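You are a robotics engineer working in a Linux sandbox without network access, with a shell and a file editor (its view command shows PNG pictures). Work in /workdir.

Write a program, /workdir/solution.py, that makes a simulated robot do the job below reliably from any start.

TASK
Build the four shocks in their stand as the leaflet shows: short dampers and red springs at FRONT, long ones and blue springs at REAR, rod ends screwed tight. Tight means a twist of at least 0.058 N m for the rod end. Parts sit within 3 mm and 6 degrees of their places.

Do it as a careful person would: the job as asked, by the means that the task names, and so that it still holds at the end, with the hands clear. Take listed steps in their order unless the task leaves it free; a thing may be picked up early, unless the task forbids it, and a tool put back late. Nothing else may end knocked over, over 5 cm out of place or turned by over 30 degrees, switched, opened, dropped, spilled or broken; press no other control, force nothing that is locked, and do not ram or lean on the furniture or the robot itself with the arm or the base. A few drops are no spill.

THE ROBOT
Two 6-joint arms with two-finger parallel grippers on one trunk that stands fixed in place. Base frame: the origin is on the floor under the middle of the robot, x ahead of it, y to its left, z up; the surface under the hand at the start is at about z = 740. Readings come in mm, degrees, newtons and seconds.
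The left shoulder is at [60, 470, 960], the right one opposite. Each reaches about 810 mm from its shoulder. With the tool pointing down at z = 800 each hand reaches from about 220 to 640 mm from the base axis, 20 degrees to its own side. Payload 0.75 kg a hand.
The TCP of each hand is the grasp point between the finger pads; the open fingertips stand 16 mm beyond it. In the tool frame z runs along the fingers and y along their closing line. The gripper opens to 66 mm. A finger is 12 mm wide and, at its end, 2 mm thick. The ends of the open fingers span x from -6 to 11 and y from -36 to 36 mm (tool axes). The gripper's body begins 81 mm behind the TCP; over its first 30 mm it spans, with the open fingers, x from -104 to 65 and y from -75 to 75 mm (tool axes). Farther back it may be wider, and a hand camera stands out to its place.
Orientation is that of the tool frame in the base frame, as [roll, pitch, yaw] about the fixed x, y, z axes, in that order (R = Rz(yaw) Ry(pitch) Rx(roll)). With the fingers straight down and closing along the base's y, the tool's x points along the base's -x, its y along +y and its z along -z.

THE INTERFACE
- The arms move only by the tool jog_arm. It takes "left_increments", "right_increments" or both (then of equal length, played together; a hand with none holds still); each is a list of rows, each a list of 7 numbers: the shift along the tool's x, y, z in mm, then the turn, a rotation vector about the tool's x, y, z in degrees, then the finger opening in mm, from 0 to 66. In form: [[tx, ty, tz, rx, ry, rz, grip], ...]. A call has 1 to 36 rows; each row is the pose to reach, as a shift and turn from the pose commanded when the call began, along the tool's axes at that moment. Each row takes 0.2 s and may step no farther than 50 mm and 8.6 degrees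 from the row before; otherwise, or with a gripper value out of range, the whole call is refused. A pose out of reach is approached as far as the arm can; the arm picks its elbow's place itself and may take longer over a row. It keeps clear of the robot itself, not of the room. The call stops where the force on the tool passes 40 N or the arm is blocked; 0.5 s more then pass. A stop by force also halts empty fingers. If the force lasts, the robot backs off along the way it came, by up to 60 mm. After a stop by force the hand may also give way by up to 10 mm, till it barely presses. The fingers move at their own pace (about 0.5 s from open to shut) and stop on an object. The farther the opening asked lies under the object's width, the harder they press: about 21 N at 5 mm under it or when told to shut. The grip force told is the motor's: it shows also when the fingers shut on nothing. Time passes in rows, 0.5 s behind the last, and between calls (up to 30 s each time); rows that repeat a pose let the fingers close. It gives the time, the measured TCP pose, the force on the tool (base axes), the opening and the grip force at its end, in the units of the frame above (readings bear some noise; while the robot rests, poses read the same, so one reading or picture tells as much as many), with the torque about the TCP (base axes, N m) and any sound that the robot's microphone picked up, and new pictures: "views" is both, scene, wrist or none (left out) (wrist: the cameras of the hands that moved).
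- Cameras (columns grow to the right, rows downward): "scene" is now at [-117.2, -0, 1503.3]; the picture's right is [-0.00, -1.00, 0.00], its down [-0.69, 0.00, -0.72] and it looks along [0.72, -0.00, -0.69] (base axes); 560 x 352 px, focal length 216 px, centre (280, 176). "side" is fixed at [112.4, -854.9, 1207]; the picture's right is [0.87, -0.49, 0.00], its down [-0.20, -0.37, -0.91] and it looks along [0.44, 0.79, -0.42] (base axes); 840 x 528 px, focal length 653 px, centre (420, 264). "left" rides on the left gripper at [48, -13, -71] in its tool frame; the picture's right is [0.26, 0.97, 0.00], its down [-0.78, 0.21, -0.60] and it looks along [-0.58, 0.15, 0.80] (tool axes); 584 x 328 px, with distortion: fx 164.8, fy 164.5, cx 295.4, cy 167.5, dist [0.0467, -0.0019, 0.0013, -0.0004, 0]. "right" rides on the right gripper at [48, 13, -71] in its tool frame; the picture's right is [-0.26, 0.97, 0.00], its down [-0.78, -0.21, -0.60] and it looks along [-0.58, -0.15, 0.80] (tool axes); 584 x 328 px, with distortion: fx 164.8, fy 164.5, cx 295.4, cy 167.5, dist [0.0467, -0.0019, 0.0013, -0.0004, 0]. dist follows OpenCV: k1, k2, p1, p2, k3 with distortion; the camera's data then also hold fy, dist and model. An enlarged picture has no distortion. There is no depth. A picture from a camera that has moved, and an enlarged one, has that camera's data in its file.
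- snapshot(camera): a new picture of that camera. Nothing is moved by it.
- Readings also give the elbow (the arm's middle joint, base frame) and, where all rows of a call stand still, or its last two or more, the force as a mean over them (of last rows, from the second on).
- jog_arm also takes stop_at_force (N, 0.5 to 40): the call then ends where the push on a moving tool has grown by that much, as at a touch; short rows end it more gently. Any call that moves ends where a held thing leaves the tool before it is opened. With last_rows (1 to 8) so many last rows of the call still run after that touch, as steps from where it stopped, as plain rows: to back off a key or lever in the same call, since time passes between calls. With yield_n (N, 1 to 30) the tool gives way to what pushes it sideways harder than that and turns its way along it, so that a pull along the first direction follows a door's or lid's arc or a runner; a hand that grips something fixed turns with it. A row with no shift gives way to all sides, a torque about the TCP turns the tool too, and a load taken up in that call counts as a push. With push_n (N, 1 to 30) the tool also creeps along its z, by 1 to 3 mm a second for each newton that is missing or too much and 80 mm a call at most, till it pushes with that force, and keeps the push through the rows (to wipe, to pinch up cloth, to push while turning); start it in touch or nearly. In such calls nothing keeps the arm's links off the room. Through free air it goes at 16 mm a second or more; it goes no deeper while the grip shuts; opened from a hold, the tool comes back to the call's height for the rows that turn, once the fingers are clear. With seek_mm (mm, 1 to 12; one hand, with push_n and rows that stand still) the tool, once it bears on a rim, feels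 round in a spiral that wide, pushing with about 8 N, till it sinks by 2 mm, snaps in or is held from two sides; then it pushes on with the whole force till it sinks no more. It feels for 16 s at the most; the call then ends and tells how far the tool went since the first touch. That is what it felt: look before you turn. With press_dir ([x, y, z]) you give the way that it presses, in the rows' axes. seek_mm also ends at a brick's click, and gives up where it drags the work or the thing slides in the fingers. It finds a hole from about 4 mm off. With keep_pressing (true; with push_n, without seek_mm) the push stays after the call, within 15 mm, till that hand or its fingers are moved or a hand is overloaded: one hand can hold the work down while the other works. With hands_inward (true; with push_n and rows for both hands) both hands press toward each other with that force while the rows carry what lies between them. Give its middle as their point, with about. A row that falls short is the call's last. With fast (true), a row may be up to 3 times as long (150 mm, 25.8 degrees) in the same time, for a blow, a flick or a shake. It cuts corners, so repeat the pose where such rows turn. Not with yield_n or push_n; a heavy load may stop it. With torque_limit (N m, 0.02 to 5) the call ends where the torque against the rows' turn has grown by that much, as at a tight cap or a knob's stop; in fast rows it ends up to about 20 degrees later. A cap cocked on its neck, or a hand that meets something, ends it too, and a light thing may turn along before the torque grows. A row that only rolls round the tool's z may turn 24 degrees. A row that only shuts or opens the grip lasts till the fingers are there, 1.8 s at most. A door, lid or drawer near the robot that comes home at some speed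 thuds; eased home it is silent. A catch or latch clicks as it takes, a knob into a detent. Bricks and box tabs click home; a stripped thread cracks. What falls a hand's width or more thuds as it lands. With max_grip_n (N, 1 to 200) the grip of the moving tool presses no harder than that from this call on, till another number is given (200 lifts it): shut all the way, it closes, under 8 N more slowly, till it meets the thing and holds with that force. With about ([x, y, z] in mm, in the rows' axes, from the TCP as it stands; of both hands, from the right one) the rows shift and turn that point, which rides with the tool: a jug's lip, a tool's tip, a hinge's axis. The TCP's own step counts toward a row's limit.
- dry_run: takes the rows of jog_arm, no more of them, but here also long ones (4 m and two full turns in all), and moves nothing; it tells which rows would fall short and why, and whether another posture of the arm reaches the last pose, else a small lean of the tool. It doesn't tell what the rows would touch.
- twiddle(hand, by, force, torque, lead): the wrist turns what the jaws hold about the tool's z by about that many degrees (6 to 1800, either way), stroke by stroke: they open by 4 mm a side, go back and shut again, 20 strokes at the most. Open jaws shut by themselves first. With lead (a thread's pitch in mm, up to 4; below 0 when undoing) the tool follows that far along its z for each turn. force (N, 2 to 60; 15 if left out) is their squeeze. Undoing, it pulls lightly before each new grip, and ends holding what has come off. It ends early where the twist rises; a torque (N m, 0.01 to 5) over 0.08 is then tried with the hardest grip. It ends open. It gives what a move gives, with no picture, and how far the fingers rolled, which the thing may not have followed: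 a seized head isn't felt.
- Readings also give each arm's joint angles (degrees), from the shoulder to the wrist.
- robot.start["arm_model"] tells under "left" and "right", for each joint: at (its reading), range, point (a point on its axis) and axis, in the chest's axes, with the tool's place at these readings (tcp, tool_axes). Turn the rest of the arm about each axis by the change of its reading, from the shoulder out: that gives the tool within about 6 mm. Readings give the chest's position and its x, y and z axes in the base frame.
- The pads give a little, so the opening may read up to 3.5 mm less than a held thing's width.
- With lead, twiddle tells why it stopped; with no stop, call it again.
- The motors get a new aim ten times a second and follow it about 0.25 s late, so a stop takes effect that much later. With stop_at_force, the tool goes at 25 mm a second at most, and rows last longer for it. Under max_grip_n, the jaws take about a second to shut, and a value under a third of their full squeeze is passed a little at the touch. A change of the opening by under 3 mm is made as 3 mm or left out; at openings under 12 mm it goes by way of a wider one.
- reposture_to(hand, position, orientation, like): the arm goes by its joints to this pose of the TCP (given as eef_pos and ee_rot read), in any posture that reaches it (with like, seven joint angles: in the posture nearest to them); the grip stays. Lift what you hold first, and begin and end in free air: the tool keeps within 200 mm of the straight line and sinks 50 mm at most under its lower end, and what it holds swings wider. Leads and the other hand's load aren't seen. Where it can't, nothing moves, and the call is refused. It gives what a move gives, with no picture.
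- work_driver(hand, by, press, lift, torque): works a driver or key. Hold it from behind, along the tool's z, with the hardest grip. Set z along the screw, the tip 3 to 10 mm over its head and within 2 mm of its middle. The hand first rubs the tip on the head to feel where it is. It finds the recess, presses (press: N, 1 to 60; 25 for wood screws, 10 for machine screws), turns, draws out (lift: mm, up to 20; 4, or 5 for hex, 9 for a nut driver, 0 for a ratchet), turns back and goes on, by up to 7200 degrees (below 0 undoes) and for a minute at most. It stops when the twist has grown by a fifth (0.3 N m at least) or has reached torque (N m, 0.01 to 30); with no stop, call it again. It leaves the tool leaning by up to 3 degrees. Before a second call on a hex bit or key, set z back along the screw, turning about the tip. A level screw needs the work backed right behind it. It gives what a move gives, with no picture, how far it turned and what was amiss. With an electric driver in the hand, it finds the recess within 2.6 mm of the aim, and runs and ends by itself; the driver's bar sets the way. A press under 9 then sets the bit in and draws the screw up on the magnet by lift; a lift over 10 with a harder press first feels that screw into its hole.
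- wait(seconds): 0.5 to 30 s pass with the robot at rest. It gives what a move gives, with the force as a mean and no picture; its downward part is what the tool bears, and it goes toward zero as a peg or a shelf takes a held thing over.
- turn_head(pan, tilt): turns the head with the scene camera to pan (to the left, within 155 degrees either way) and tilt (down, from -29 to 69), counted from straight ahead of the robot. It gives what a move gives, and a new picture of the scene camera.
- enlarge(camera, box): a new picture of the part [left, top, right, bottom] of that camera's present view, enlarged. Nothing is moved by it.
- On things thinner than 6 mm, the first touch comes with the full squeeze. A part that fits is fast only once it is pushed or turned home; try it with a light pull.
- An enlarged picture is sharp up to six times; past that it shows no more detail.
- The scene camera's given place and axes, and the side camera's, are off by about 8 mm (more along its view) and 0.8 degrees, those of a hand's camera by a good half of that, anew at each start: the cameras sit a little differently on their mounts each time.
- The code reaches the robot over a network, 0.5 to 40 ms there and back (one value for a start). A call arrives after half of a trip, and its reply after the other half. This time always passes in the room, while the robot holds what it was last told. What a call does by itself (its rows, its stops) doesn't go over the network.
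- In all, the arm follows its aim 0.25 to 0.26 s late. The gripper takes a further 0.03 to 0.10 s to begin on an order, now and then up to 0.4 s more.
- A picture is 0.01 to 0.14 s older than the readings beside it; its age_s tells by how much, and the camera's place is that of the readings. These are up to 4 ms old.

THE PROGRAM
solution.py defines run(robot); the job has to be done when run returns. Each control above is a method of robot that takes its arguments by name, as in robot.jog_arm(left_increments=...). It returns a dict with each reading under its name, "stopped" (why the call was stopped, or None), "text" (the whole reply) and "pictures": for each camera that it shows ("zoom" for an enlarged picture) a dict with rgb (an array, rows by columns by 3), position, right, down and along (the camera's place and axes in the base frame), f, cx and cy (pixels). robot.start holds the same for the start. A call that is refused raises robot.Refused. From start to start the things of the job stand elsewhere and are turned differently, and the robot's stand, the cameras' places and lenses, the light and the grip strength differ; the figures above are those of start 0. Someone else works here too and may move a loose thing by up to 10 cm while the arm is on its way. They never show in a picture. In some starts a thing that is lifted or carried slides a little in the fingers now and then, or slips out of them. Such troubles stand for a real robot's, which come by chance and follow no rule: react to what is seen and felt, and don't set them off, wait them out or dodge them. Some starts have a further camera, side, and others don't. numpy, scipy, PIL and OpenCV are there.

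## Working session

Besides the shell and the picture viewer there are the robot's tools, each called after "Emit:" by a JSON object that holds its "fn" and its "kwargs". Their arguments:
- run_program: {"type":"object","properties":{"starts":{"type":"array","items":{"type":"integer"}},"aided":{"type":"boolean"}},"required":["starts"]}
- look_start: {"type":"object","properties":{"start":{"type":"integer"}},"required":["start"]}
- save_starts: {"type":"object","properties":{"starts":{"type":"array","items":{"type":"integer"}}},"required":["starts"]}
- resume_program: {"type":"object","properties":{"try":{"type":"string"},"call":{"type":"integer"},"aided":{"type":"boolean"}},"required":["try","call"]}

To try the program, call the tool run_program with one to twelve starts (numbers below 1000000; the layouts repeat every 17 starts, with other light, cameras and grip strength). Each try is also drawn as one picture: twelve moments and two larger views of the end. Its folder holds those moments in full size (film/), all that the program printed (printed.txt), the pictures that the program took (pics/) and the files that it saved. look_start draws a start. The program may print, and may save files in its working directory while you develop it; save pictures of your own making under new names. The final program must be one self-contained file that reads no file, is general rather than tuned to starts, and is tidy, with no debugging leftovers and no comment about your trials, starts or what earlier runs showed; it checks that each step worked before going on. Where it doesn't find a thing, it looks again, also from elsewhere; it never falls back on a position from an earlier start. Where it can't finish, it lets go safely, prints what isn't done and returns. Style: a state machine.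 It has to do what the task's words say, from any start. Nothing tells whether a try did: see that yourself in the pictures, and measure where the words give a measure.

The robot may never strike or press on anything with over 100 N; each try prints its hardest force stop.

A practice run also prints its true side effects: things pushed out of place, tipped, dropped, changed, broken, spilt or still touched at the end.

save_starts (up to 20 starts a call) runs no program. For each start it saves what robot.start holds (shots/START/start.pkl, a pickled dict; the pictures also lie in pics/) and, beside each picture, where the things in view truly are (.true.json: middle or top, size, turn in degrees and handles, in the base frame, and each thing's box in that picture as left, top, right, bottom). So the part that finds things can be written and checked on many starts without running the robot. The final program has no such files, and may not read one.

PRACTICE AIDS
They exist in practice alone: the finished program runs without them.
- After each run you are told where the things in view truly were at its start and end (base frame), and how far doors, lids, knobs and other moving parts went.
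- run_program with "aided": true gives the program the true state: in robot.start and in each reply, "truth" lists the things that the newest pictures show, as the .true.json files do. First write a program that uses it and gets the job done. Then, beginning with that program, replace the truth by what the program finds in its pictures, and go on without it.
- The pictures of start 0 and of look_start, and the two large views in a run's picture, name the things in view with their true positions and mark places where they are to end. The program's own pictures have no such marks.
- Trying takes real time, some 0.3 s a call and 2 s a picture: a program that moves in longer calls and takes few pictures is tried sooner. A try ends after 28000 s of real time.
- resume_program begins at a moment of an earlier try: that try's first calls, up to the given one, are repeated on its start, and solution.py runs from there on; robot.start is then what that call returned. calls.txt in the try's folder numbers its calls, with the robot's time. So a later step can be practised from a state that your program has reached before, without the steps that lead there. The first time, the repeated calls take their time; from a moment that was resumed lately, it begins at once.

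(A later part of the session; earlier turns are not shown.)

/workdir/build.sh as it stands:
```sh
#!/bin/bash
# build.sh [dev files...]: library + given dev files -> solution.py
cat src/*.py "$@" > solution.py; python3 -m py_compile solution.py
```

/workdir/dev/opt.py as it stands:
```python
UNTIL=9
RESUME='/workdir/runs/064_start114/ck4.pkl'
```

```bash
cd /workdir; printf "UNTIL=999\n" > dev/opt.py; ./build.sh dev/hooks.py dev/opt.py; grep -a carried runs/069_start114/notes.txt | cut -c1-200; wc -l src/*.py; cat src/g_job.py
```

```text
carried 18.1
carried 18.1
carried 18.1
carried 23.5
carried 23.2
carried 23.5
   100 src/a_geom.py
   259 src/b_view.py
   473 src/c_arm.py
   253 src/d_parts.py
   151 src/d_sight.py
   214 src/e_bench.py
   335 src/f_plan.py
   538 src/g_job.py
  2323 total


# ---------------------------------------------------------------- the job

# Hand poses as x, distance to the hand's own side, z, azimuth and lean.
CALIBRATION_POSES = [(330, 330, 200, 20, 0), (330, 330, 185, -60, 0), (330, 330, 185, 100, 0), (300, 80, 185, 55, 0),
                     (400, 50, 185, 50, 35), (380, 150, 185, 85, 30), (400, 300, 185, -15, 30), (430, 420, 185, 10, 25),
                     (400, 420, 185, 10, -20), (520, 100, 185, 40, 20)]
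LOOKOUTS = np.array([(190, 280, 430, 8, 26), (270, 170, 380, 5, 8), (400, 430, 370, 45, 25), (300, 250, 380, 0, -20),
                     (440, 150, 330, 15, 22)])
LOOKOUT_SHIFT = np.array([(20, 60, -20, -15, -13), (90, -10, -20, 10, 8), (60, 20, -20, 20, -5), (30, -50, -10, 10, 0),
                          (40, 60, -10, -10, 0)])
TIGHT, TWIST_SCATTER = 0.058, 0.015    # N m
PITCH, THREAD_TRAVEL = 0.7, 4.29
MOST_HOPS, MOST_TROUBLES = 90, 20


def station_pose(arm, station):
    x, y, z, facing, lean = station
    return np.array([x, -arm.mirror * y, z], float), attitude(arm.mirror * facing, lean)


class Thread:
    """A rod end's way down its rod: the turn that is sure to be left (slack, in degrees) and the twist that it meets.

    The wrist's friction and binding show as twist too, so strokes well before the end give the readings' zero, and a twist
    counts only where it lasts.
    """

    def __init__(self, slack=360 * THREAD_TRAVEL / PITCH):
        self.slack, self.idle, self.twists = slack, [], []

    def feel(self, arm, turned):
        self.slack -= turned
        R, by_rim = arm.pose()[1], arm.gap > 10.5
        if self.slack > 130:
            self.idle.append((azimuth(R), by_rim, arm.twist()))
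            return
        azimuths, grips, readings = np.reshape(self.idle, (-1, 3)).T
        weights = np.exp(-(wrap(azimuths - azimuth(R)) / 12) ** 2) * np.where(grips == by_rim, 1, 0.1)
        self.twists.append((arm.twist(3) - weights @ readings / (weights.sum() + 0.5)) / cos(leaning(R)))

    def tight(self, arm):
        """Whether the twist has been met; a grip by the rim gives way before it can pass that by much."""
        if self.slack > 0:
            return len(self.twists) > 4 and np.median(self.twists[-5:]) > TIGHT + 6 * TWIST_SCATTER
        recent = self.twists[-10:]
        held = max((np.median(recent[k:k + 3]) for k in range(len(recent) - 2)), default=0.0)
        return held > TIGHT + TWIST_SCATTER * (1 if arm.gap > 10.5 and self.slack < -35 else 2)


class Job:
    """The state machine: each state is a method that returns the next state."""

    def __init__(self, robot):
        self.robot, self.bench = robot, Bench()
        self.arms = [Arm(robot, "right"), Arm(robot, "left")]
        self.sketches, self.failed = [], []
        self.hop, self.askew = None, [False] * len(SLOT_PLACES)
        self.hops = self.troubles = self.lost = self.searches = 0
        self.threads = [Thread() for _ in SLOT_PLACES]

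    def run(self, state):
        while state:
            try:
                state = state()
            except (Trouble, self.robot.Refused) as trouble:
                note("TROUBLE", state.__name__, trouble)
                self.troubles += 1
                state = self.recover if self.troubles < MOST_TROUBLES + 5 else None
        self.report()

    # --- getting about

    def other(self, arm):
        return self.arms[arm is self.arms[0]]

    def ceiling(self):
        return 168.0 if self.bench.stand is None else self.bench.obstacles().ceiling()

    def planner(self):
        return Planner(self.arms, self.bench, self.failed, 2.0 * self.searches)

    def travel(self, arm, p, R, grip=None):
        """Goes up, over everything, and ends at this pose or straight over it."""
        ceiling = self.ceiling()
        arm.rise(ceiling)
        near(arm.berth(self.other(arm), arm.over(p, R, ceiling), R))
        arm.swing(arm.over(p, R, ceiling), R, ceiling, Obstacles([], self.bench.leaflet), grip)

    def go_to(self, arm, station, grip=None):
        p, R = station_pose(arm, station)
        if norm(arm.pose()[0] - p) > 20:
            self.travel(arm, p, R, grip)

    def park(self, arm):
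        self.go_to(arm, LOOKOUTS[0], 0)

    def park_both(self):
        """Parks the arms, first the one whose way keeps farther from the other."""
        for arm in sorted(self.arms, key=lambda arm: -arm.berth(self.other(arm), *station_pose(arm, LOOKOUTS[0]))):
            self.park(arm)

    def watch(self, arm, point):
        """Sends the other hand to where its camera sees the point from the side; returns the hands that see it."""
        watcher, obstacles = self.other(arm), self.bench.obstacles()
        distance, facing = (a.ravel() for a in np.meshgrid([150.0, 200.0, 260.0], SPINS))
        R = attitude(facing, 35)
        p = np.r_[point[:2], max(self.ceiling() + 18, 175)] - distance[:, None] * heading(facing)
        cost = posture_cost(watcher, p, R) + ((np.abs(wrap(facing - azimuth(arm.pose()[1]))) - 90) / 15) ** 2 + distance / 30
        busy = cKDTree(arm.body(arm.q))
        for k in np.flatnonzero(cost < NEVER):
            hand, camera = gripper_points(66) @ R[k].T + p[k], p[k] + R[k] @ watcher.camera_seat[0]
            ray = point + 8 * Z + np.arange(28, norm(camera - point), 6)[:, None] * unit(camera - point)
            room = busy.query(np.r_[hand, watcher.links(watcher.joints(p[k], R[k]))])[0].min()
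            cost[k] += NEVER * (room < 70 or obstacles.clearance(hand) < 10) + 20 * ramp(room, 110, 70) + 30 * ramp(obstacles.clearance(ray), 8, 0)
        for k in np.argsort(cost)[:min((cost < NEVER).sum(), 16)]:
            if watcher.berth(arm, p[k], R[k]) > 55:
                note("watch", facing[k], distance[k], cost[k], cost[k] - cost.min())
                self.travel(watcher, p[k], R[k], 66)
                return [arm, watcher]
        return [arm]

    # --- measuring

    def close_up(self, arm, points, margin, *shown):
        """An enlarged view of these points, with the parts that may confuse it hidden."""
        view = arm.zoom(arm.look(), points, margin)
        p, R = self.other(arm).pose()
        outlines = [finger @ R.T + p for finger in finger_points(self.other(arm).gap)]
        outlines += [piece for part in self.bench.loose + self.bench.mounted() if part not in shown for piece in part.hull()]
        return view.masked([piece for piece in outlines if view.inside(view.project(piece)).any()])

    def sight(self, arm, part):
        """Measures a resting part from close by."""
        view = self.close_up(arm, part.ends(), 24, part)
        middle, before = part.at(part.middle), part.R
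        twins = {seen: copy.copy(part) for seen in [view] + [view.shaded()] * (part.shape.colour == "black")}
        score, share, twin = max(((*self.bench.refine([seen], twin, 12.0), twin) for seen, twin in twins.items()),
                                 key=lambda find: find[0] + 2 * find[1])
        part.p, part.R = twin.p, max(twin.R @ rot_z(np.arange(0, 360, 1 if part.round else 180)), key=lambda R: np.sum(R * before))
        note("sight", score, share, part.at(part.middle) - middle, rotvec(part.R @ before.T))
        keep("sight", view, part.detail(), part.p, part.R)
        return score > 0.5 and share > 0.45

    def gauge(self, eyes, entry):
        """Measures how the part sits in the hand, against the stand or cup that it is to meet at entry."""
        arm, part, slot = self.hop.arm, self.hop.part, self.hop.slot
        shock = [] if slot is None else self.bench.shocks[slot]
        guide = [] if slot is None else {"damper": STAND, "rod end": [CUP_EDGES]}.get(part.kind, [])
        guide_p, guide_R = (shock[-1].p, shock[-1].R) if shock else self.bench.stand
        p, R = arm.pose()
        points = [entry, p + R @ part.seat[0], p + R @ PAD]
        points += [guide_p + 4 * Z] if guide == [CUP_EDGES] else [guide_p + np.sign(SLOT_PLACES[slot]) * 50 * guide_R[:, 1]] if guide else []
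        views = [self.close_up(eye, points, 14, *shock) for eye in eyes]
        p, R = arm.pose()
        part.p, part.R = p + R @ part.seat[0], R @ part.seat[1]
        for view in views if guide else []:
            ray = unit(guide_p - view.p)
            across = unit(np.cross(Z, ray))
            frame = np.array([across, np.cross(ray, across), ray]).T
            seen, _, share = fit([view.masked(part.hull(), 2)], guide, guide_p, guide_R, [2, 2, 0.3, 0.01, 0.01, 0.01], frame=frame)
            view.p = view.p - (seen - guide_p) * (share > 0.3)
            note(" guide", share, (seen - guide_p) @ frame)
            keep("guide", view, guide[-1], guide_p, guide_R)
        if guide == STAND:
            views = [view.masked([piece @ guide_R.T + guide_p for piece in STAND[2].pieces], 0.3) for view in views]
        shape, pads = part.detail(held=True), p + R @ PAD
        turns = [rot(R @ [sideways, pivoted, 0]) for pivoted in range(-24, 25, 6) for sideways in ([-12, 0, 12] if part.kind == "rod end" else [0])]
        slides = [-14, 0, 14, 28] if part.kind == "damper" and arm.gap < 5 else [0]
        poses = [(pads + turn @ (part.at(slide) - pads), turn @ part.R) for turn in turns for slide in slides]
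        found_p, found_R, score, share = locate(views, shape, poses, spread(8, 1.0, (R[:, 0], R[:, 2])), [3, 3, 3, 5, 5, 0.1 if part.round else 8],
                                                part.waist, [-20, -7, 7, 20] if part.kind == "damper" else [0])
        note("gauge", score, share, found_p - part.p, rotvec(found_R @ part.R.T))
        for view in views: keep("held", view, shape, found_p, found_R)
        if share < 0.5:
            raise Trouble(f"the {part} does not show between the fingers")
        part.p, part.R, part.seat = found_p, found_R, (R.T @ (found_p - p), R.T @ found_R)

    # --- states

    def calibrate(self):
        """Fits each arm's model to where its camera finds itself over the mat's grid."""
        for arm in self.arms:
            arm.anchor(arm.joints(np.array([300, -arm.mirror * 330, 280.0]), attitude(0, 0)))
        for arm in self.arms:
            arm.calibration[12:15] = self.arms[0].calibration[12:15]
            for station in CALIBRATION_POSES:
                self.travel(arm, *station_pose(arm, station))
                view = arm.look(9.0 if not arm.sightings else 4.5 if len(arm.sightings) < 3 else 3.0)
                if view.errors is not None:
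                    arm.sightings.append((arm.q, view.p, view.R, view.errors))
                    self.sketches.append(view)
                    arm.calibrate()
            note("calibrated", len(arm.sightings), arm.calibration[:6], arm.calibration[12:15])
            self.park(arm)
        self.bench.deck = [Slab(np.mean([arm.calibration[12:15] for arm in self.arms], 0), 0, (190, 620), 96)]
        return self.search

    def survey(self):
        """Checks that the parts are still where they were."""
        self.park_both()
        changed = self.bench.lacking() > self.lost or self.bench.gone([arm.look() for arm in self.arms])
        return self.search if changed else self.choose

    def search(self):
        """Looks from more and more places, other ones at each repeat, for the parts that are not accounted for."""
        bench, views = self.bench, []
        for lookout, least in zip(LOOKOUTS + self.searches * LOOKOUT_SHIFT, (0.8, 0.7, 0.55, 0.55, 0.48)):
            for arm in self.arms:
                self.go_to(arm, lookout, 0)
            views += [arm.panorama() for arm in self.arms]
            if bench.stand is None:
                bench.find_stand(views)
                if bench.stand is None:
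                    continue
                bench.find_table(views + self.sketches)
                self.sketches = []
            bench.find_boards(views)
            note("gone", [str(part) for part in bench.gone(views)])
            bench.forget(bench.gone(views))
            bench.find_mounted(views)
            while bench.lacking() and bench.find_parts(views, least):
                pass
            if not bench.lacking():
                break
        note("search", len(views), [(str(part), count) for part, count in bench.missing()])
        shot(self, views)
        self.lost = bench.lacking()
        self.park_both()
        return self.choose

    def choose(self):
        """Takes up the leaflet's steps in their order."""
        bench = self.bench
        checkpoint(self)
        self.hops += 1
        if all(bench.tight) or self.hops > MOST_HOPS or self.troubles > MOST_TROUBLES:
            return self.finish
        slack = [slot for slot, shock in enumerate(bench.shocks) if len(shock) == len(KINDS) and not bench.tight[slot]]
        if slack:
            self.hop = self.planner().turning(slack[0])
            note("HOP turn", self.hops, describe(self.hop))
            return self.inspect
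        self.hop = bench.stand and self.planner().next_hop(KINDS[min(map(len, bench.shocks))])
        if self.hop:
            note("HOP", self.hops, describe(self.hop))
            self.searches = 0
            return self.pick
        self.searches += 1
        bench.forget_loose()
        return self.search if self.searches < 3 else self.finish

    def pick(self):
        """Goes over the part, measures it and comes down to it."""
        hop, bench = self.hop, self.bench
        arm, part, waist, opening = hop.arm, hop.part, hop.waist(), hop.opening()
        (p, R), access, expected = hop.grasp_pose(), self.planner().access(hop), part.R
        hover = (np.concatenate(part.hull())[:, 2].max() - part.at(waist)[2] + 24) * Z
        steeply = part.upright() and part.height > 50 and leaning(R) > 30
        self.park(self.other(arm))
        if steeply:
            steep = attitude(azimuth(R), 25)
            self.travel(arm, p + arm.lengths[2] * (steep - R)[:, 2] * [1, 1, 0], steep, opening)
        else:
            self.travel(arm, p, R, opening)
            arm.move(p + hover, R)
        if not self.sight(arm, part):
            bench.forget_loose()
            raise Trouble(f"the {part} is not where it was")
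        (planned_p, planned_R), (p, R) = (p, R), hop.grasp_pose()
        if norm(p - planned_p) > 8 or norm(rotvec(part.R @ expected.T)) > 14:
            self.failed.append((part.at(part.middle), planned_R))
            return self.choose
        if self.planner().access(hop) > access + 5:
            return self.choose
        if steeply:
            self.travel(arm, p, R)
            arm.look()
        arm.settle(p + 0.6 * hover, R, 2.0, 2)
        error = arm.settle(p, R, 0.9, 4)
        note("reach", error)
        if error > 3.5:
            bench.forget_loose()
            raise Trouble(f"something is in the way of the {part}")
        return self.push if isinstance(hop, Nudge) else self.grip

    def push(self):
        """Pushes the part out into the open; the search then finds how it has come to lie."""
        arm, way, (p, R) = self.hop.arm, self.hop.way(), self.hop.grasp_pose()
        self.bench.loose.remove(self.hop.part)
        arm.move(p + (NUDGE + 4) * way, R, step=4.0, free=False)
        arm.move(p + (NUDGE - 2) * way + 3 * Z, R, free=False)
        arm.rise(self.ceiling())
        return self.survey

    def grip(self):
        """Shuts the fingers on the part and checks by their gap that they have it."""
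        hop, bench = self.hop, self.bench
        arm, part, waist, (p, R) = hop.arm, hop.part, hop.waist(), hop.arm.pose()
        gap, by_faces = arm.squeeze(0), abs(hop.grasp[0, 1]) > 0.7
        gaps = [part.gaps] if part.kind != "rod end" else [(5.5, 14.6), (21, 25.5)] if hop.pinch else [(5.5, 10.5) if by_faces else (11, 14.6)]
        for _ in range(2):
            if part.kind == "rod end" and 13.1 < gap < 15.5:    # wedged across the corners of its rim
                note("wedged", gap)
                arm.squeeze(gap + 5)
                gap = arm.squeeze(0)
        note("grip", gap)
        bench.loose.remove(part)
        if not any(low < gap < high for low, high in gaps):
            arm.squeeze(hop.opening())
            raise Trouble(f"the fingers did not close on the {part}")
        arm.held, part.seat = part, ((part.at(waist) - p) @ R * [1, 0, 1] - waist * hop.grasp[2], hop.grasp.T)
        return self.carry

    def carry(self):
        """Takes the part over its goal; a rod end is held lightly, as a hard grip on its round rim can shoot it out."""
        arm, part, goal = self.hop.arm, self.hop.part, self.hop.goal
        R, axis = goal.R @ self.hop.grasp, part.seat[1][:, 2]
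        arm.limit_grip(LIGHT_GRIP if part.kind == "rod end" else FULL_GRIP)
        self.travel(arm, goal.p - R @ part.seat[0], R)
        arm.limit_grip(FULL_GRIP)
        note("carried", arm.gap)
        if arm.gap < EMPTY:
            raise Trouble(f"the {part} has left the fingers")
        if part.kind == "damper" and arm.gap < 5 and dot(PAD - part.seat[0], axis) < part.neck:    # it hangs by its rod now
            part.seat = PAD - (part.height - 5) * axis, part.seat[1]
            return self.carry
        return self.place if goal.upright() and not self.hop.pinch else self.lay_down

    def lay_down(self):
        """Lays the part on the mat; the search then finds how it has come to lie."""
        arm, part, goal = self.hop.arm, self.hop.part, self.hop.goal
        waist = self.hop.waist()
        R, point = goal.R @ self.hop.grasp, part.seat[0] + waist * part.seat[1][:, 2]
        depth = arm.lower(point, goal.at(waist), R, 1.0)
        note("laid", depth)
        self.let_go(arm, self.hop.opening())
        return self.survey

    def place(self):
        """Lowers the part upright onto the mat, into its slot, or onto its shock."""
        arm, part, goal, slot = self.hop.arm, self.hop.part, self.hop.goal, self.hop.slot
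        # Height over the goal at which the part meets what takes it, and the least and most that it has to go on from there.
        height, least, most = (0.0, -2.0, 1.5) if slot is None else {
            "damper": (TAB, 12.0, 15.7), "spring": (part.neck - 34, part.neck - 39, part.neck - 36),
            "cup": (20.0, 10.5, 12.0), "rod end": (6.2, 0.5, 3.0)}[part.kind]
        entry, eyes, lead = goal.p + height * Z, None, 0.0
        hover = (44 if part.kind == "spring" and slot is not None else 18) * Z
        R = goal.R @ self.hop.grasp
        for _ in range(6):
            arm.move(entry + hover - R @ part.seat[0], R)
            eyes = eyes or self.watch(arm, entry)
            for _ in range(2):
                self.gauge(eyes, entry)
                R = turn_between(part.R[:, 2], Z) @ arm.pose()[1]
                if part.kind == "damper":
                    R = rot_z(wrap(azimuth(goal.R) - azimuth(R @ part.seat[1]), 180)) @ R
                else:
                    R = min(rot_z(np.array([0.0, -8, 8, -16, 16])) @ R,
                            key=lambda R: posture_cost(arm, entry + hover - R @ part.seat[0], R) >= NEVER)
                if norm(rotvec(R @ arm.pose()[1].T)) < 7:
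                    break
                arm.move(entry + hover - R @ part.seat[0], R)
            if posture_cost(arm, goal.p - R @ part.seat[0], R) >= NEVER:
                raise Trouble(f"the {part} has slid too far in the fingers")
            depth = arm.lower(part.seat[0], entry, R, min(most, 21), lead)
            lead -= 0.6 * np.clip(dot(arm.spot(part.seat[0]) - entry, heading(arm.q[0])), -5, 3)
            if part.kind == "damper" and 0.8 < depth < least:
                depth = arm.coax(part.seat[0], entry, R, most)
            if most > 21 and depth > 19:
                arm.move(entry - most * Z - R @ part.seat[0], R, free=False)
                depth = (entry - arm.spot(part.seat[0]))[2]
            note("depth", depth, traced())
            for eye in eyes[1:]: keep("down", eye.zoom(eye.look(), [entry, entry + 15 * Z], 15))
            if slot is not None and part.kind == "rod end":
                if least < depth < most:
                    return self.start_thread
            elif depth > least:
                return self.release
        raise Trouble(f"the {part} does not go home")

    def let_go(self, arm, opening):
        """Opens as wide as there is room for, which frees a fingertip that has caught between coils, and lifts the hand."""
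        arm.relax()
        (p, R), obstacles, openings = arm.pose(), self.bench.obstacles(arm.held), opening + np.array([0, 4, 8, 12])
        room = np.array([obstacles.room(p[None], R[None], gap, min(arm.held.floor(), STAND_TOP))[0] for gap in openings])
        arm.squeeze(openings[room >= min(room[0], 2.0)].max())
        note("open", arm.gap)
        arm.held = None
        arm.rise(self.ceiling())

    def release(self):
        """Opens the fingers and measures how the part has come to stand."""
        bench, (arm, part, _, goal, slot) = self.bench, self.hop[1:6]
        part.p, part.R = goal.p, goal.R
        bench.loose.append(part)
        self.let_go(arm, part.opening)
        shock = [] if slot is None else bench.shocks[slot]
        views = [self.close_up(eye, part.ends(), 16, part, *shock) for eye in self.arms if norm(eye.pose()[0] - part.p) < 350]
        shifts = np.concatenate([spread(3, 1.0) + z * Z for z in range(-2, 12)])
        p, R, score, share = locate(views, part.detail(), [(part.p, part.R)], shifts, [2, 2, 3, 3, 3, 20 * (part.kind == "rod end") + 0.1], part.middle)
        offset = p + part.middle * R[:, 2] - part.at(part.middle)
        note("check", score, share, offset, rotvec(R @ part.R.T))
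        for view in views: keep("check", view, part.detail(), p, R)
        if score < 0.35 or share < 0.4:
            bench.loose.remove(part)
        elif slot is None:
            part.p = part.p + offset * [1, 1, 0]
        elif offset[2] > 2.0:
            part.p = part.p + offset
        elif slot in bench.wanting(part):
            bench.loose.remove(part)
            shock.append(part)
        return self.survey

    def start_thread(self):
        """Gives the rod end its first turn, in the grip that brought it."""
        arm, part, grasp, goal, slot = self.hop[1:6]
        arm.relax()
        self.park(self.other(arm))
        eye, pad = goal.at(part.waist + THREAD_TRAVEL), part.seat[0] + part.waist * part.seat[1][:, 2]
        R = arm.pose()[1]
        arm.glide(arm.cone(eye - 5 * Z, pad, R, wrap(azimuth(goal.R @ grasp) - azimuth(R)) - STROKE), dwell=1, free=False)
        self.threads[slot] = Thread(Thread().slack - wrap(azimuth(R) - azimuth(arm.pose()[1])))
        offset = arm.spot(pad) - eye
        note("first", offset, arm.gap)
        if offset[2] < -2.7:
            raise Trouble("the rod end has slipped off the rod")
        part.p, part.R = goal.p + THREAD_TRAVEL * Z, rot_z(azimuth(arm.pose()[1]))
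        self.bench.shocks[slot].append(part)
        arm.squeeze(part.opening)
        arm.held = None
        return self.screw

    def screw(self):
        """Turns the rod end stroke by stroke, the hand swinging round the rod, till it is tight."""
        arm, part, grasp, goal, slot = self.hop[1:6]
        thread, last, lean = self.threads[slot], azimuth(goal.R @ grasp) - STROKE, leaning(goal.R @ grasp)
        now = last - 15 + (azimuth(part.R) - last + 15) % 90
        self.park(self.other(arm))
        for stroke in range(48):
            eye, start = part.at(part.waist), now + 92 if now < last + 6 else now + 2
            R = attitude(start, lean)
            if norm(arm.spot(PAD) - eye) > 15:
                self.travel(arm, eye - R @ PAD, R, part.opening)
                arm.move(eye + 20 * Z - R @ PAD, R)
            else:
                arm.glide(arm.cone(eye, PAD, attitude(now, lean), start - now), dwell=2)
            error = arm.settle(eye - R @ PAD, R, 1.8, 3)
            if arm.squeeze(0) < 4:
                raise Trouble("the rod end is not between the fingers")
            gap = arm.gap
            now, height = start - 2, max(part.p[2] - goal.p[2], 0.0)
            path = arm.cone(goal.at(part.waist + height - 4), PAD, R, last - start)
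            for facing in arm.turn(path, 1 if thread.slack < 800 else len(path)):
                thread.feel(arm, wrap(now - facing))
                now -= wrap(now - facing)
                if thread.tight(arm):
                    break
            self.bench.tight[slot] = thread.tight(arm)
            stroked(arm, start, now, error, gap, self.bench.tight[slot])
            part.p = goal.at(height - PITCH * (start - 2 - now) / 360)
            arm.squeeze(part.opening)
            if self.bench.tight[slot]:
                break
        note("screwed", stroke, thread.slack, " ".join("%d" % round(100 * t) for t in thread.twists), strokes())
        arm.relax()
        return self.inspect

    def inspect(self):
        """Measures the rod end on its rod: it has to be down on its cup, to have met the twist there, and to stand upright."""
        bench, (arm, part, grasp, goal, slot) = self.bench, self.hop[1:6]
        R = rot_z(-STROKE / 2) @ goal.R @ grasp
        self.travel(arm, goal.at(part.waist) - R @ PAD, R, 40)
        eyes, foot, spins = self.watch(arm, goal.p), bench.slot(slot), part.rests()[0][1]
        points = [goal.p - 12 * Z, goal.at(part.height + THREAD_TRAVEL)]
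        offset = None
        for margin, reach in ((12, 2.0), (12, 2.0), (32, 5.0)):
            self.robot.wait(seconds=8.0 if offset is not None else 2.0)
            views = [self.close_up(eye, points, margin, *bench.shocks[slot]) for eye in eyes]
            shifts = np.concatenate([spread(reach, 0.3 * reach + 0.4) + z * Z for z in range(-1, 8)])
            poses = [(foot + tilt @ (goal.p - foot), tilt @ spin) for tilt in rot(spread(12.1 * (reach > 2), 4.0)) for spin in spins]
            p, R, score, share = locate(views, part.shape, poses, shifts, [2, 2, 3, 2, 2, 15], 12)
            offset = p + 12 * R[:, 2] - goal.at(12)
            note("seated", score, share, offset, angle(R[:, 2], Z))
            for view in views: keep("seated", view, part.shape, p, R)
            if score > 0.75 and share > 0.6 and norm(offset[:2]) < 2:
                break
        if score < 0.45:
            bench.forget([part])
            return self.survey
        part.p, part.R = goal.p + offset, rot_z(azimuth(R))
        cup = bench.shocks[slot][-2]
        views = [view.masked(part.moved(p, R).hull()) for view in views]
        cup_p, cup_R, score, _ = locate(views, CUP_EDGES, [(p - cup.height * R[:, 2], R)], spread(7, 1.0), [2, 2, 1, 3, 3, 0.1], cup.middle)
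        note("cupoff", score, norm((cup.moved(cup_p, cup_R).at(cup.height) - p)[:2]))
        self.askew[slot] = score > 0.6 and norm((cup.moved(cup_p, cup_R).at(cup.height) - p)[:2]) > 3
        bench.tight[slot] &= offset[2] < 1.1 and norm(offset) < 3
        self.threads[slot] = Thread(min(self.threads[slot].slack - STROKE, 360 * (offset[2] + 0.3) / PITCH))
        self.troubles += 2 * (not bench.tight[slot])
        return self.survey if bench.tight[slot] or self.troubles > MOST_TROUBLES else self.screw

    def recover(self):
        """Frees the hands after trouble: what they still hold goes back onto the mat."""
        if self.hop:
            place = self.hop.goal if self.hop.arm.held else self.hop.part
            self.failed.append((place.at(place.middle), place.R @ self.hop.grasp))
        for arm in self.arms:
            if not arm.held or arm.gap < EMPTY:
                arm.held = None
                arm.squeeze(max(arm.grip, arm.gap + 12 * (arm.gap < 30)))
            arm.limit_grip(FULL_GRIP)
            arm.regain()
        for arm in self.arms:
            if arm.held:
                self.park(self.other(arm))
                self.hop = self.planner().put_away(arm)
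                note("HOP away", describe(self.hop))
                return self.carry
        return self.survey

    def finish(self):
        self.park_both()
        return None

    def report(self):
        for index, shock in enumerate(self.bench.shocks):
            lacking = KINDS[len(shock):] or ["tightening"] * (not self.bench.tight[index])
            if lacking:
                print(f"Not done: shock {index + 1} from the front lacks its {', '.join(lacking)}.")
            if self.askew[index]:
                print(f"Not done: the cup of shock {index + 1} from the front is jammed off its seat.")


def run(robot):
    job = Job(robot)
    job.run(job.calibrate)
```

Emit:
{"fn": "run_program", "kwargs": {"starts": [120,121,122,123,124,125,126,127]}}

```text
start 120: the program ran to its end; ended at 2849 s after 2292 calls; force stops 0; side effects: none; picture: runs/070_start120/film.png
truly, at the start (base frame, mm): short damper middle [596.0, 293.0, 801.0], turned -102.0 degrees; red spring middle [441.0, 344.0, 769.0], turned -120.0 degrees; spring cup middle [392.0, -359.0, 747.0], turned -53.0 degrees; short damper middle [600.0, 389.0, 801.0], turned -95.0 degrees; red spring middle [374.0, 322.0, 769.0], turned -57.0 degrees; spring cup middle [597.0, -228.0, 747.0], turned -47.0 degrees; long damper middle [598.0, 341.0, 809.0], turned -88.0 degrees; blue spring middle [344.0, 189.0, 777.0], turned 20.0 degrees; spring cup middle [602.0, 122.0, 747.0], turned -13.0 degrees; long damper middle [594.0, 245.0, 809.0], turned -81.0 degrees; blue spring middle [425.0, 288.0, 777.0], turned -10.0 degrees; spring cup middle [417.0, -38.0, 747.0], turned 115.0 degrees; rod end middle [522.0, -143.0, 766.0], turned -97.0 degrees; rod end middle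 [526.0, -185.0, 766.0], turned -87.0 degrees; rod end middle [512.0, -223.0, 759.0], turned -139.0 degrees; rod end middle [516.0, -313.0, 745.0], turned 177.0 degrees
truly, at the end (base frame, mm): short damper middle [505.0, 78.0, 805.0], turned -94.0 degrees; red spring middle [505.0, 78.0, 814.0], turned -69.0 degrees; spring cup middle [505.0, 78.0, 846.0], turned 170.0 degrees; short damper middle [505.0, 134.0, 805.0], turned -94.0 degrees; red spring middle [505.0, 135.0, 814.0], turned -23.0 degrees; spring cup middle [505.0, 22.0, 862.0], turned -42.0 degrees; long damper middle [505.0, 22.0, 813.0], turned -94.0 degrees; blue spring middle [505.0, -35.0, 822.0], turned 55.0 degrees; spring cup middle [505.0, 134.0, 846.0], turned 3.0 degrees; long damper middle [505.0, -34.0, 813.0], turned -88.0 degrees; blue spring middle [505.0, 22.0, 822.0], turned 50.0 degrees; spring cup middle [505.0, -35.0, 862.0], turned 101.0 degrees; rod end middle [505.0, -34.0, 881.0], turned -47.0 degrees; rod end middle [505.0, 22.0, 881.0], turned -79.0 degrees; rod end middle [505.0, 78.0, 865.0], turned -138.0 degrees; rod end middle [505.0, 134.0, 865.0], turned -144.0 degrees
hops 22 calls 2292 1423 s cpu 105 mem 314 ['carry the left arm was held up: stopped in row 5 (left hand): the held thing left ', 'pick the cup is not where it was'] ['STOPPED 260 stopped in row 5 (left hand): the held thing left the tool; the commanded pose is now the measured'] []

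start 121: the program ran to its end; ended at 3195 s after 2707 calls; force stops 0; side effects: none; picture: runs/070_start121/film.png
truly, at the start (base frame, mm): short damper middle [579.0, 208.0, 801.0], turned -92.0 degrees; red spring middle [384.0, 177.0, 769.0], turned -61.0 degrees; spring cup middle [573.0, 73.0, 747.0], turned 161.0 degrees; short damper middle [567.0, 303.0, 801.0], turned -85.0 degrees; red spring middle [529.0, 420.0, 769.0], turned 0.0 degrees; spring cup middle [566.0, -348.0, 747.0], turned 82.0 degrees; long damper middle [573.0, 255.0, 809.0], turned -78.0 degrees; blue spring middle [450.0, 200.0, 777.0], turned 44.0 degrees; spring cup middle [317.0, -309.0, 747.0], turned 107.0 degrees; long damper middle [585.0, 160.0, 809.0], turned -71.0 degrees; blue spring middle [351.0, 360.0, 777.0], turned 151.0 degrees; spring cup middle [449.0, -130.0, 747.0], turned -70.0 degrees; rod end middle [632.0, -136.0, 759.0], turned -139.0 degrees; rod end middle [627.0, -195.0, 766.0], turned -96.0 degrees; rod end middle [624.0, -237.0, 766.0], turned -86.0 degrees; rod end middle [619.0, -311.0, 747.0], turned 170.0 degrees
truly, at the end (base frame, mm): short damper middle [505.0, 134.0, 805.0], turned -90.0 degrees; red spring middle [505.0, 79.0, 814.0], turned -30.0 degrees; spring cup middle [505.0, -34.0, 862.0], turned 114.0 degrees; short damper middle [505.0, 78.0, 805.0], turned -90.0 degrees; red spring middle [505.0, 135.0, 814.0], turned -31.0 degrees; spring cup middle [505.0, 22.0, 862.0], turned -9.0 degrees; long damper middle [505.0, -34.0, 813.0], turned -94.0 degrees; blue spring middle [505.0, 21.0, 822.0], turned -7.0 degrees; spring cup middle [505.0, 133.0, 846.0], turned 176.0 degrees; long damper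 middle [505.0, 22.0, 813.0], turned -87.0 degrees; blue spring middle [504.0, -34.0, 822.0], turned 26.0 degrees; spring cup middle [505.0, 78.0, 846.0], turned 60.0 degrees; rod end middle [505.0, 78.0, 865.0], turned -132.0 degrees; rod end middle [505.0, 22.0, 881.0], turned -41.0 degrees; rod end middle [505.0, -34.0, 881.0], turned -79.0 degrees; rod end middle [505.0, 134.0, 865.0], turned 29.0 degrees
hops 24 calls 2707 1611 s cpu 125 mem 456 ['pick the cup is not where it was'] [] []

start 122: the program ran to its end; ended at 3486 s after 3026 calls; force stops 0; side effects: none; picture: runs/070_start122/film.png
truly, at the start (base frame, mm): short damper middle [605.0, 248.0, 801.0], turned -100.0 degrees; red spring middle [645.0, 128.0, 769.0], turned -111.0 degrees; spring cup middle [712.0, -239.0, 747.0], turned 115.0 degrees; short damper middle [606.0, 344.0, 801.0], turned -93.0 degrees; red spring middle [503.0, 310.0, 769.0], turned 16.0 degrees; spring cup middle [496.0, 50.0, 747.0], turned 97.0 degrees; long damper middle [605.0, 296.0, 809.0], turned -86.0 degrees; blue spring middle [425.0, 101.0, 777.0], turned 51.0 degrees; spring cup middle [389.0, -129.0, 747.0], turned 166.0 degrees; long damper middle [604.0, 200.0, 809.0], turned -79.0 degrees; blue spring middle [468.0, 249.0, 777.0], turned 110.0 degrees; spring cup middle [518.0, -366.0, 747.0], turned 93.0 degrees; rod end middle [573.0, -176.0, 766.0], turned -80.0 degrees; rod end middle [597.0, -200.0, 759.0], turned 76.0 degrees; rod end middle [631.0, -299.0, 759.0], turned -52.0 degrees; rod end middle [625.0, -433.0, 745.0], turned 135.0 degrees
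truly, at the end (base frame, mm): short damper middle [555.0, 84.0, 805.0], turned -93.0 degrees; red spring middle [555.0, 84.0, 814.0], turned -64.0 degrees; spring cup middle [555.0, -84.0, 862.0], turned 140.0 degrees; short damper middle [555.0, 28.0, 805.0], turned -94.0 degrees; red spring middle [555.0, 28.0, 814.0], turned -180.0 degrees; spring cup middle [555.0, 84.0, 846.0], turned 146.0 degrees; long damper middle [555.0, -28.0, 813.0], turned -94.0 degrees; blue spring middle [555.0, -84.0, 822.0], turned 53.0 degrees; spring cup middle [555.0, 28.0, 846.0], turned -156.0 degrees; long damper middle [555.0, -84.0, 813.0], turned -94.0 degrees; blue spring middle [554.0, -28.0, 822.0], turned -18.0 degrees; spring cup middle [555.0, -28.0, 862.0], turned 16.0 degrees; rod end middle [555.0, -84.0, 881.0], turned -87.0 degrees; rod end middle [555.0, -28.0, 881.0], turned 131.0 degrees; rod end middle [555.0, 28.0, 865.0], turned -41.0 degrees; rod end middle [555.0, 84.0, 865.0], turned 25.0 degrees
hops 33 calls 3026 1784 s cpu 191 mem 347 ['carry the left arm was held up: stopped in row 7 (left hand): the held thing left '] ['STOPPED 171 stopped in row 7 (left hand): the held thing left the tool; the commanded pose is now the measured', "SOUND 171 heard: thud ['rise', 'move', 'glide', 'send']"] []

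start 123: the program ran to its end; ended at 3023 s after 2470 calls; force stops 0; side effects: none; picture: runs/070_start123/film.png
truly, at the start (base frame, mm): short damper middle [558.0, 305.0, 801.0], turned -107.0 degrees; red spring middle [455.0, 241.0, 769.0], turned -96.0 degrees; spring cup middle [752.0, -324.0, 747.0], turned -158.0 degrees; short damper middle [571.0, 400.0, 801.0], turned -100.0 degrees; red spring middle [446.0, 366.0, 769.0], turned -53.0 degrees; spring cup middle [408.0, -44.0, 747.0], turned 144.0 degrees; long damper middle [564.0, 353.0, 809.0], turned -93.0 degrees; blue spring middle [376.0, 173.0, 777.0], turned 156.0 degrees; spring cup middle [561.0, 25.0, 747.0], turned -175.0 degrees; long damper middle [551.0, 258.0, 809.0], turned -86.0 degrees; blue spring middle [437.0, 304.0, 777.0], turned 113.0 degrees; spring cup middle [582.0, -346.0, 747.0], turned -107.0 degrees; rod end middle [577.0, -62.0, 745.0], turned 161.0 degrees; rod end middle [576.0, -85.0, 745.0], turned -108.0 degrees; rod end middle [509.0, -242.0, 766.0], turned -52.0 degrees; rod end middle [530.0, -278.0, 766.0], turned -42.0 degrees
truly, at the end (base frame, mm): short damper middle [505.0, 134.0, 805.0], turned -94.0 degrees; red spring middle [505.0, 134.0, 814.0], turned -123.0 degrees; spring cup middle [505.0, 22.0, 862.0], turned -100.0 degrees; short damper middle [505.0, 78.0, 805.0], turned -94.0 degrees; red spring middle [505.0, 79.0, 814.0], turned 20.0 degrees; spring cup middle [505.0, 134.0, 846.0], turned 144.0 degrees; long damper middle [505.0, 22.0, 813.0], turned -93.0 degrees; blue spring middle [505.0, 21.0, 822.0], turned 144.0 degrees; spring cup middle [505.0, 78.0, 846.0], turned 142.0 degrees; long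 damper middle [505.0, -34.0, 813.0], turned -93.0 degrees; blue spring middle [505.0, -34.0, 822.0], turned -8.0 degrees; spring cup middle [505.0, -34.0, 862.0], turned -60.0 degrees; rod end middle [505.0, 22.0, 881.0], turned 44.0 degrees; rod end middle [505.0, 134.0, 865.0], turned -160.0 degrees; rod end middle [505.0, 78.0, 865.0], turned 18.0 degrees; rod end middle [505.0, -34.0, 881.0], turned -53.0 degrees
hops 24 calls 2470 1448 s cpu 112 mem 312 [] [] []

start 124: the program ran to its end; ended at 2848 s after 2354 calls; force stops 0; side effects: none; picture: runs/070_start124/film.png
truly, at the start (base frame, mm): short damper middle [585.0, 357.0, 801.0], turned -91.0 degrees; red spring middle [439.0, 236.0, 769.0], turned 78.0 degrees; spring cup middle [498.0, -60.0, 747.0], turned 93.0 degrees; short damper middle [572.0, 452.0, 801.0], turned -84.0 degrees; red spring middle [377.0, 372.0, 769.0], turned -39.0 degrees; spring cup middle [476.0, -146.0, 747.0], turned 128.0 degrees; long damper middle [578.0, 405.0, 809.0], turned -77.0 degrees; blue spring middle [391.0, 185.0, 777.0], turned 170.0 degrees; spring cup middle [326.0, 25.0, 747.0], turned 74.0 degrees; long damper middle [591.0, 310.0, 809.0], turned -70.0 degrees; blue spring middle [471.0, 394.0, 777.0], turned 84.0 degrees; spring cup middle [409.0, 54.0, 747.0], turned 172.0 degrees; rod end middle [586.0, -134.0, 766.0], turned -98.0 degrees; rod end middle [589.0, -176.0, 766.0], turned -88.0 degrees; rod end middle [592.0, -218.0, 766.0], turned -78.0 degrees; rod end middle [595.0, -260.0, 766.0], turned -68.0 degrees
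truly, at the end (base frame, mm): short damper middle [505.0, 184.0, 805.0], turned -90.0 degrees; red spring middle [505.0, 185.0, 814.0], turned 113.0 degrees; spring cup middle [505.0, 16.0, 862.0], turned 21.0 degrees; short damper middle [505.0, 128.0, 805.0], turned -93.0 degrees; red spring middle [504.0, 128.0, 814.0], turned 74.0 degrees; spring cup middle [505.0, 184.0, 846.0], turned 170.0 degrees; long damper middle [505.0, 16.0, 813.0], turned -94.0 degrees; blue spring middle [505.0, 72.0, 822.0], turned 164.0 degrees; spring cup middle [505.0, 128.0, 846.0], turned 132.0 degrees; long damper middle [505.0, 72.0, 813.0], turned -93.0 degrees; blue spring middle [505.0, 16.0, 822.0], turned -168.0 degrees; spring cup middle [505.0, 72.0, 862.0], turned 162.0 degrees; rod end middle [505.0, 16.0, 881.0], turned -48.0 degrees; rod end middle [505.0, 184.0, 865.0], turned 23.0 degrees; rod end middle [505.0, 128.0, 865.0], turned 32.0 degrees; rod end middle [505.0, 72.0, 881.0], turned 31.0 degrees
hops 21 calls 2354 1366 s cpu 76 mem 311 [] [] []

start 125: the program ran to its end; ended at 3441 s after 2723 calls; force stops 0; side effects: none; picture: runs/070_start125/film.png
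truly, at the start (base frame, mm): short damper middle [586.0, 290.0, 801.0], turned -98.0 degrees; red spring middle [507.0, 216.0, 769.0], turned -60.0 degrees; spring cup middle [445.0, 44.0, 747.0], turned -109.0 degrees; short damper middle [585.0, 386.0, 801.0], turned -91.0 degrees; red spring middle [505.0, 410.0, 769.0], turned 6.0 degrees; spring cup middle [571.0, -100.0, 747.0], turned 92.0 degrees; long damper middle [586.0, 338.0, 809.0], turned -84.0 degrees; blue spring middle [566.0, 143.0, 777.0], turned 73.0 degrees; spring cup middle [502.0, -365.0, 747.0], turned -138.0 degrees; long damper middle [586.0, 242.0, 809.0], turned -77.0 degrees; blue spring middle [556.0, 187.0, 777.0], turned 96.0 degrees; spring cup middle [561.0, -222.0, 747.0], turned 30.0 degrees; rod end middle [575.0, -165.0, 745.0], turned -156.0 degrees; rod end middle [712.0, -203.0, 759.0], turned -8.0 degrees; rod end middle [692.0, -248.0, 766.0], turned -120.0 degrees; rod end middle [574.0, -355.0, 745.0], turned 47.0 degrees
truly, at the end (base frame, mm): short damper middle [505.0, 84.0, 805.0], turned -92.0 degrees; red spring middle [505.0, 84.0, 814.0], turned -49.0 degrees; spring cup middle [505.0, -28.0, 862.0], turned -106.0 degrees; short damper middle [505.0, 28.0, 805.0], turned -90.0 degrees; red spring middle [504.0, 28.0, 814.0], turned 91.0 degrees; spring cup middle [506.0, 84.0, 846.0], turned 69.0 degrees; long damper middle [505.0, -28.0, 813.0], turned -94.0 degrees; blue spring middle [505.0, -28.0, 822.0], turned 105.0 degrees; spring cup middle [505.0, 29.0, 846.0], turned -88.0 degrees; long damper middle [505.0, -84.0, 813.0], turned -94.0 degrees; blue spring middle [505.0, -84.0, 822.0], turned 173.0 degrees; spring cup middle [505.0, -84.0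, 862.0], turned 51.0 degrees; rod end middle [505.0, 84.0, 865.0], turned -137.0 degrees; rod end middle [505.0, 28.0, 865.0], turned 40.0 degrees; rod end middle [505.0, -84.0, 881.0], turned 124.0 degrees; rod end middle [505.0, -28.0, 881.0], turned 132.0 degrees
hops 29 calls 2723 1669 s cpu 135 mem 312 ['pick something is in the way of the rod end', 'pick something is in the way of the rod end'] [] []

start 126: the program ran to its end; ended at 3153 s after 2482 calls; force stops 0; side effects: none; picture: runs/070_start126/film.png
truly, at the start (base frame, mm): short damper middle [598.0, 239.0, 801.0], turned -91.0 degrees; red spring middle [522.0, 267.0, 769.0], turned -67.0 degrees; spring cup middle [329.0, -97.0, 747.0], turned -126.0 degrees; short damper middle [584.0, 334.0, 801.0], turned -84.0 degrees; red spring middle [409.0, 357.0, 769.0], turned -47.0 degrees; spring cup middle [610.0, 57.0, 747.0], turned 163.0 degrees; long damper middle [591.0, 287.0, 809.0], turned -77.0 degrees; blue spring middle [387.0, 135.0, 777.0], turned 64.0 degrees; spring cup middle [596.0, -66.0, 747.0], turned 43.0 degrees; long damper middle [605.0, 192.0, 809.0], turned -70.0 degrees; blue spring middle [357.0, 257.0, 777.0], turned 121.0 degrees; spring cup middle [444.0, -13.0, 747.0], turned 38.0 degrees; rod end middle [642.0, -85.0, 747.0], turned -51.0 degrees; rod end middle [578.0, -235.0, 759.0], turned 104.0 degrees; rod end middle [542.0, -266.0, 759.0], turned -98.0 degrees; rod end middle [526.0, -295.0, 766.0], turned -99.0 degrees
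truly, at the end (base frame, mm): short damper middle [505.0, 134.0, 805.0], turned -90.0 degrees; red spring middle [505.0, 134.0, 814.0], turned -56.0 degrees; spring cup middle [505.0, 78.0, 846.0], turned -100.0 degrees; short damper middle [505.0, 78.0, 805.0], turned -94.0 degrees; red spring middle [505.0, 78.0, 814.0], turned -99.0 degrees; spring cup middle [506.0, 22.0, 862.0], turned 155.0 degrees; long damper middle [505.0, -34.0, 813.0], turned -94.0 degrees; blue spring middle [504.0, -34.0, 822.0], turned 57.0 degrees; spring cup middle [506.0, 133.0, 846.0], turned 33.0 degrees; long damper middle [505.0, 22.0, 813.0], turned -90.0 degrees; blue spring middle [505.0, 22.0, 822.0], turned -24.0 degrees; spring cup middle [505.0, -34.0, 862.0], turned 28.0 degrees; rod end middle [505.0, 22.0, 881.0], turned 33.0 degrees; rod end middle [505.0, 134.0, 865.0], turned -145.0 degrees; rod end middle [505.0, 78.0, 865.0], turned -135.0 degrees; rod end middle [505.0, -34.0, 881.0], turned -66.0 degrees
hops 25 calls 2482 1537 s cpu 118 mem 312 [] [] []

start 127: the program ran to its end; ended at 3179 s after 2506 calls; force stops 0; side effects: none; picture: runs/070_start127/film.png
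truly, at the start (base frame, mm): short damper middle [575.0, 283.0, 801.0], turned -110.0 degrees; red spring middle [498.0, 290.0, 769.0], turned -73.0 degrees; spring cup middle [291.0, -203.0, 747.0], turned -137.0 degrees; short damper middle [594.0, 377.0, 801.0], turned -103.0 degrees; red spring middle [438.0, 369.0, 769.0], turned -56.0 degrees; spring cup middle [536.0, -354.0, 747.0], turned -136.0 degrees; long damper middle [584.0, 330.0, 809.0], turned -96.0 degrees; blue spring middle [385.0, 242.0, 777.0], turned 131.0 degrees; spring cup middle [476.0, -359.0, 747.0], turned 169.0 degrees; long damper middle [566.0, 236.0, 809.0], turned -89.0 degrees; blue spring middle [454.0, 240.0, 777.0], turned 118.0 degrees; spring cup middle [575.0, 25.0, 747.0], turned 7.0 degrees; rod end middle [567.0, -134.0, 766.0], turned -140.0 degrees; rod end middle [542.0, -167.0, 766.0], turned -130.0 degrees; rod end middle [516.0, -200.0, 766.0], turned -120.0 degrees; rod end middle [608.0, -350.0, 745.0], turned -116.0 degrees
truly, at the end (base frame, mm): short damper middle [505.0, 78.0, 805.0], turned -90.0 degrees; red spring middle [505.0, 79.0, 814.0], turned -21.0 degrees; spring cup middle [505.0, 78.0, 846.0], turned -140.0 degrees; short damper middle [505.0, 134.0, 805.0], turned -91.0 degrees; red spring middle [505.0, 134.0, 814.0], turned -30.0 degrees; spring cup middle [505.0, -34.0, 862.0], turned -141.0 degrees; long damper middle [505.0, 22.0, 813.0], turned -93.0 degrees; blue spring middle [504.0, -34.0, 822.0], turned -81.0 degrees; spring cup middle [505.0, 134.0, 846.0], turned -120.0 degrees; long damper middle [505.0, -34.0, 813.0], turned -89.0 degrees; blue spring middle [505.0, 22.0, 822.0], turned -129.0 degrees; spring cup middle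 [505.0, 22.0, 862.0], turned -37.0 degrees; rod end middle [505.0, 22.0, 881.0], turned -136.0 degrees; rod end middle [505.0, -34.0, 881.0], turned -49.0 degrees; rod end middle [505.0, 134.0, 865.0], turned 56.0 degrees; rod end middle [505.0, 78.0, 865.0], turned -133.0 degrees
hops 25 calls 2506 1528 s cpu 105 mem 317 [] [] []
```

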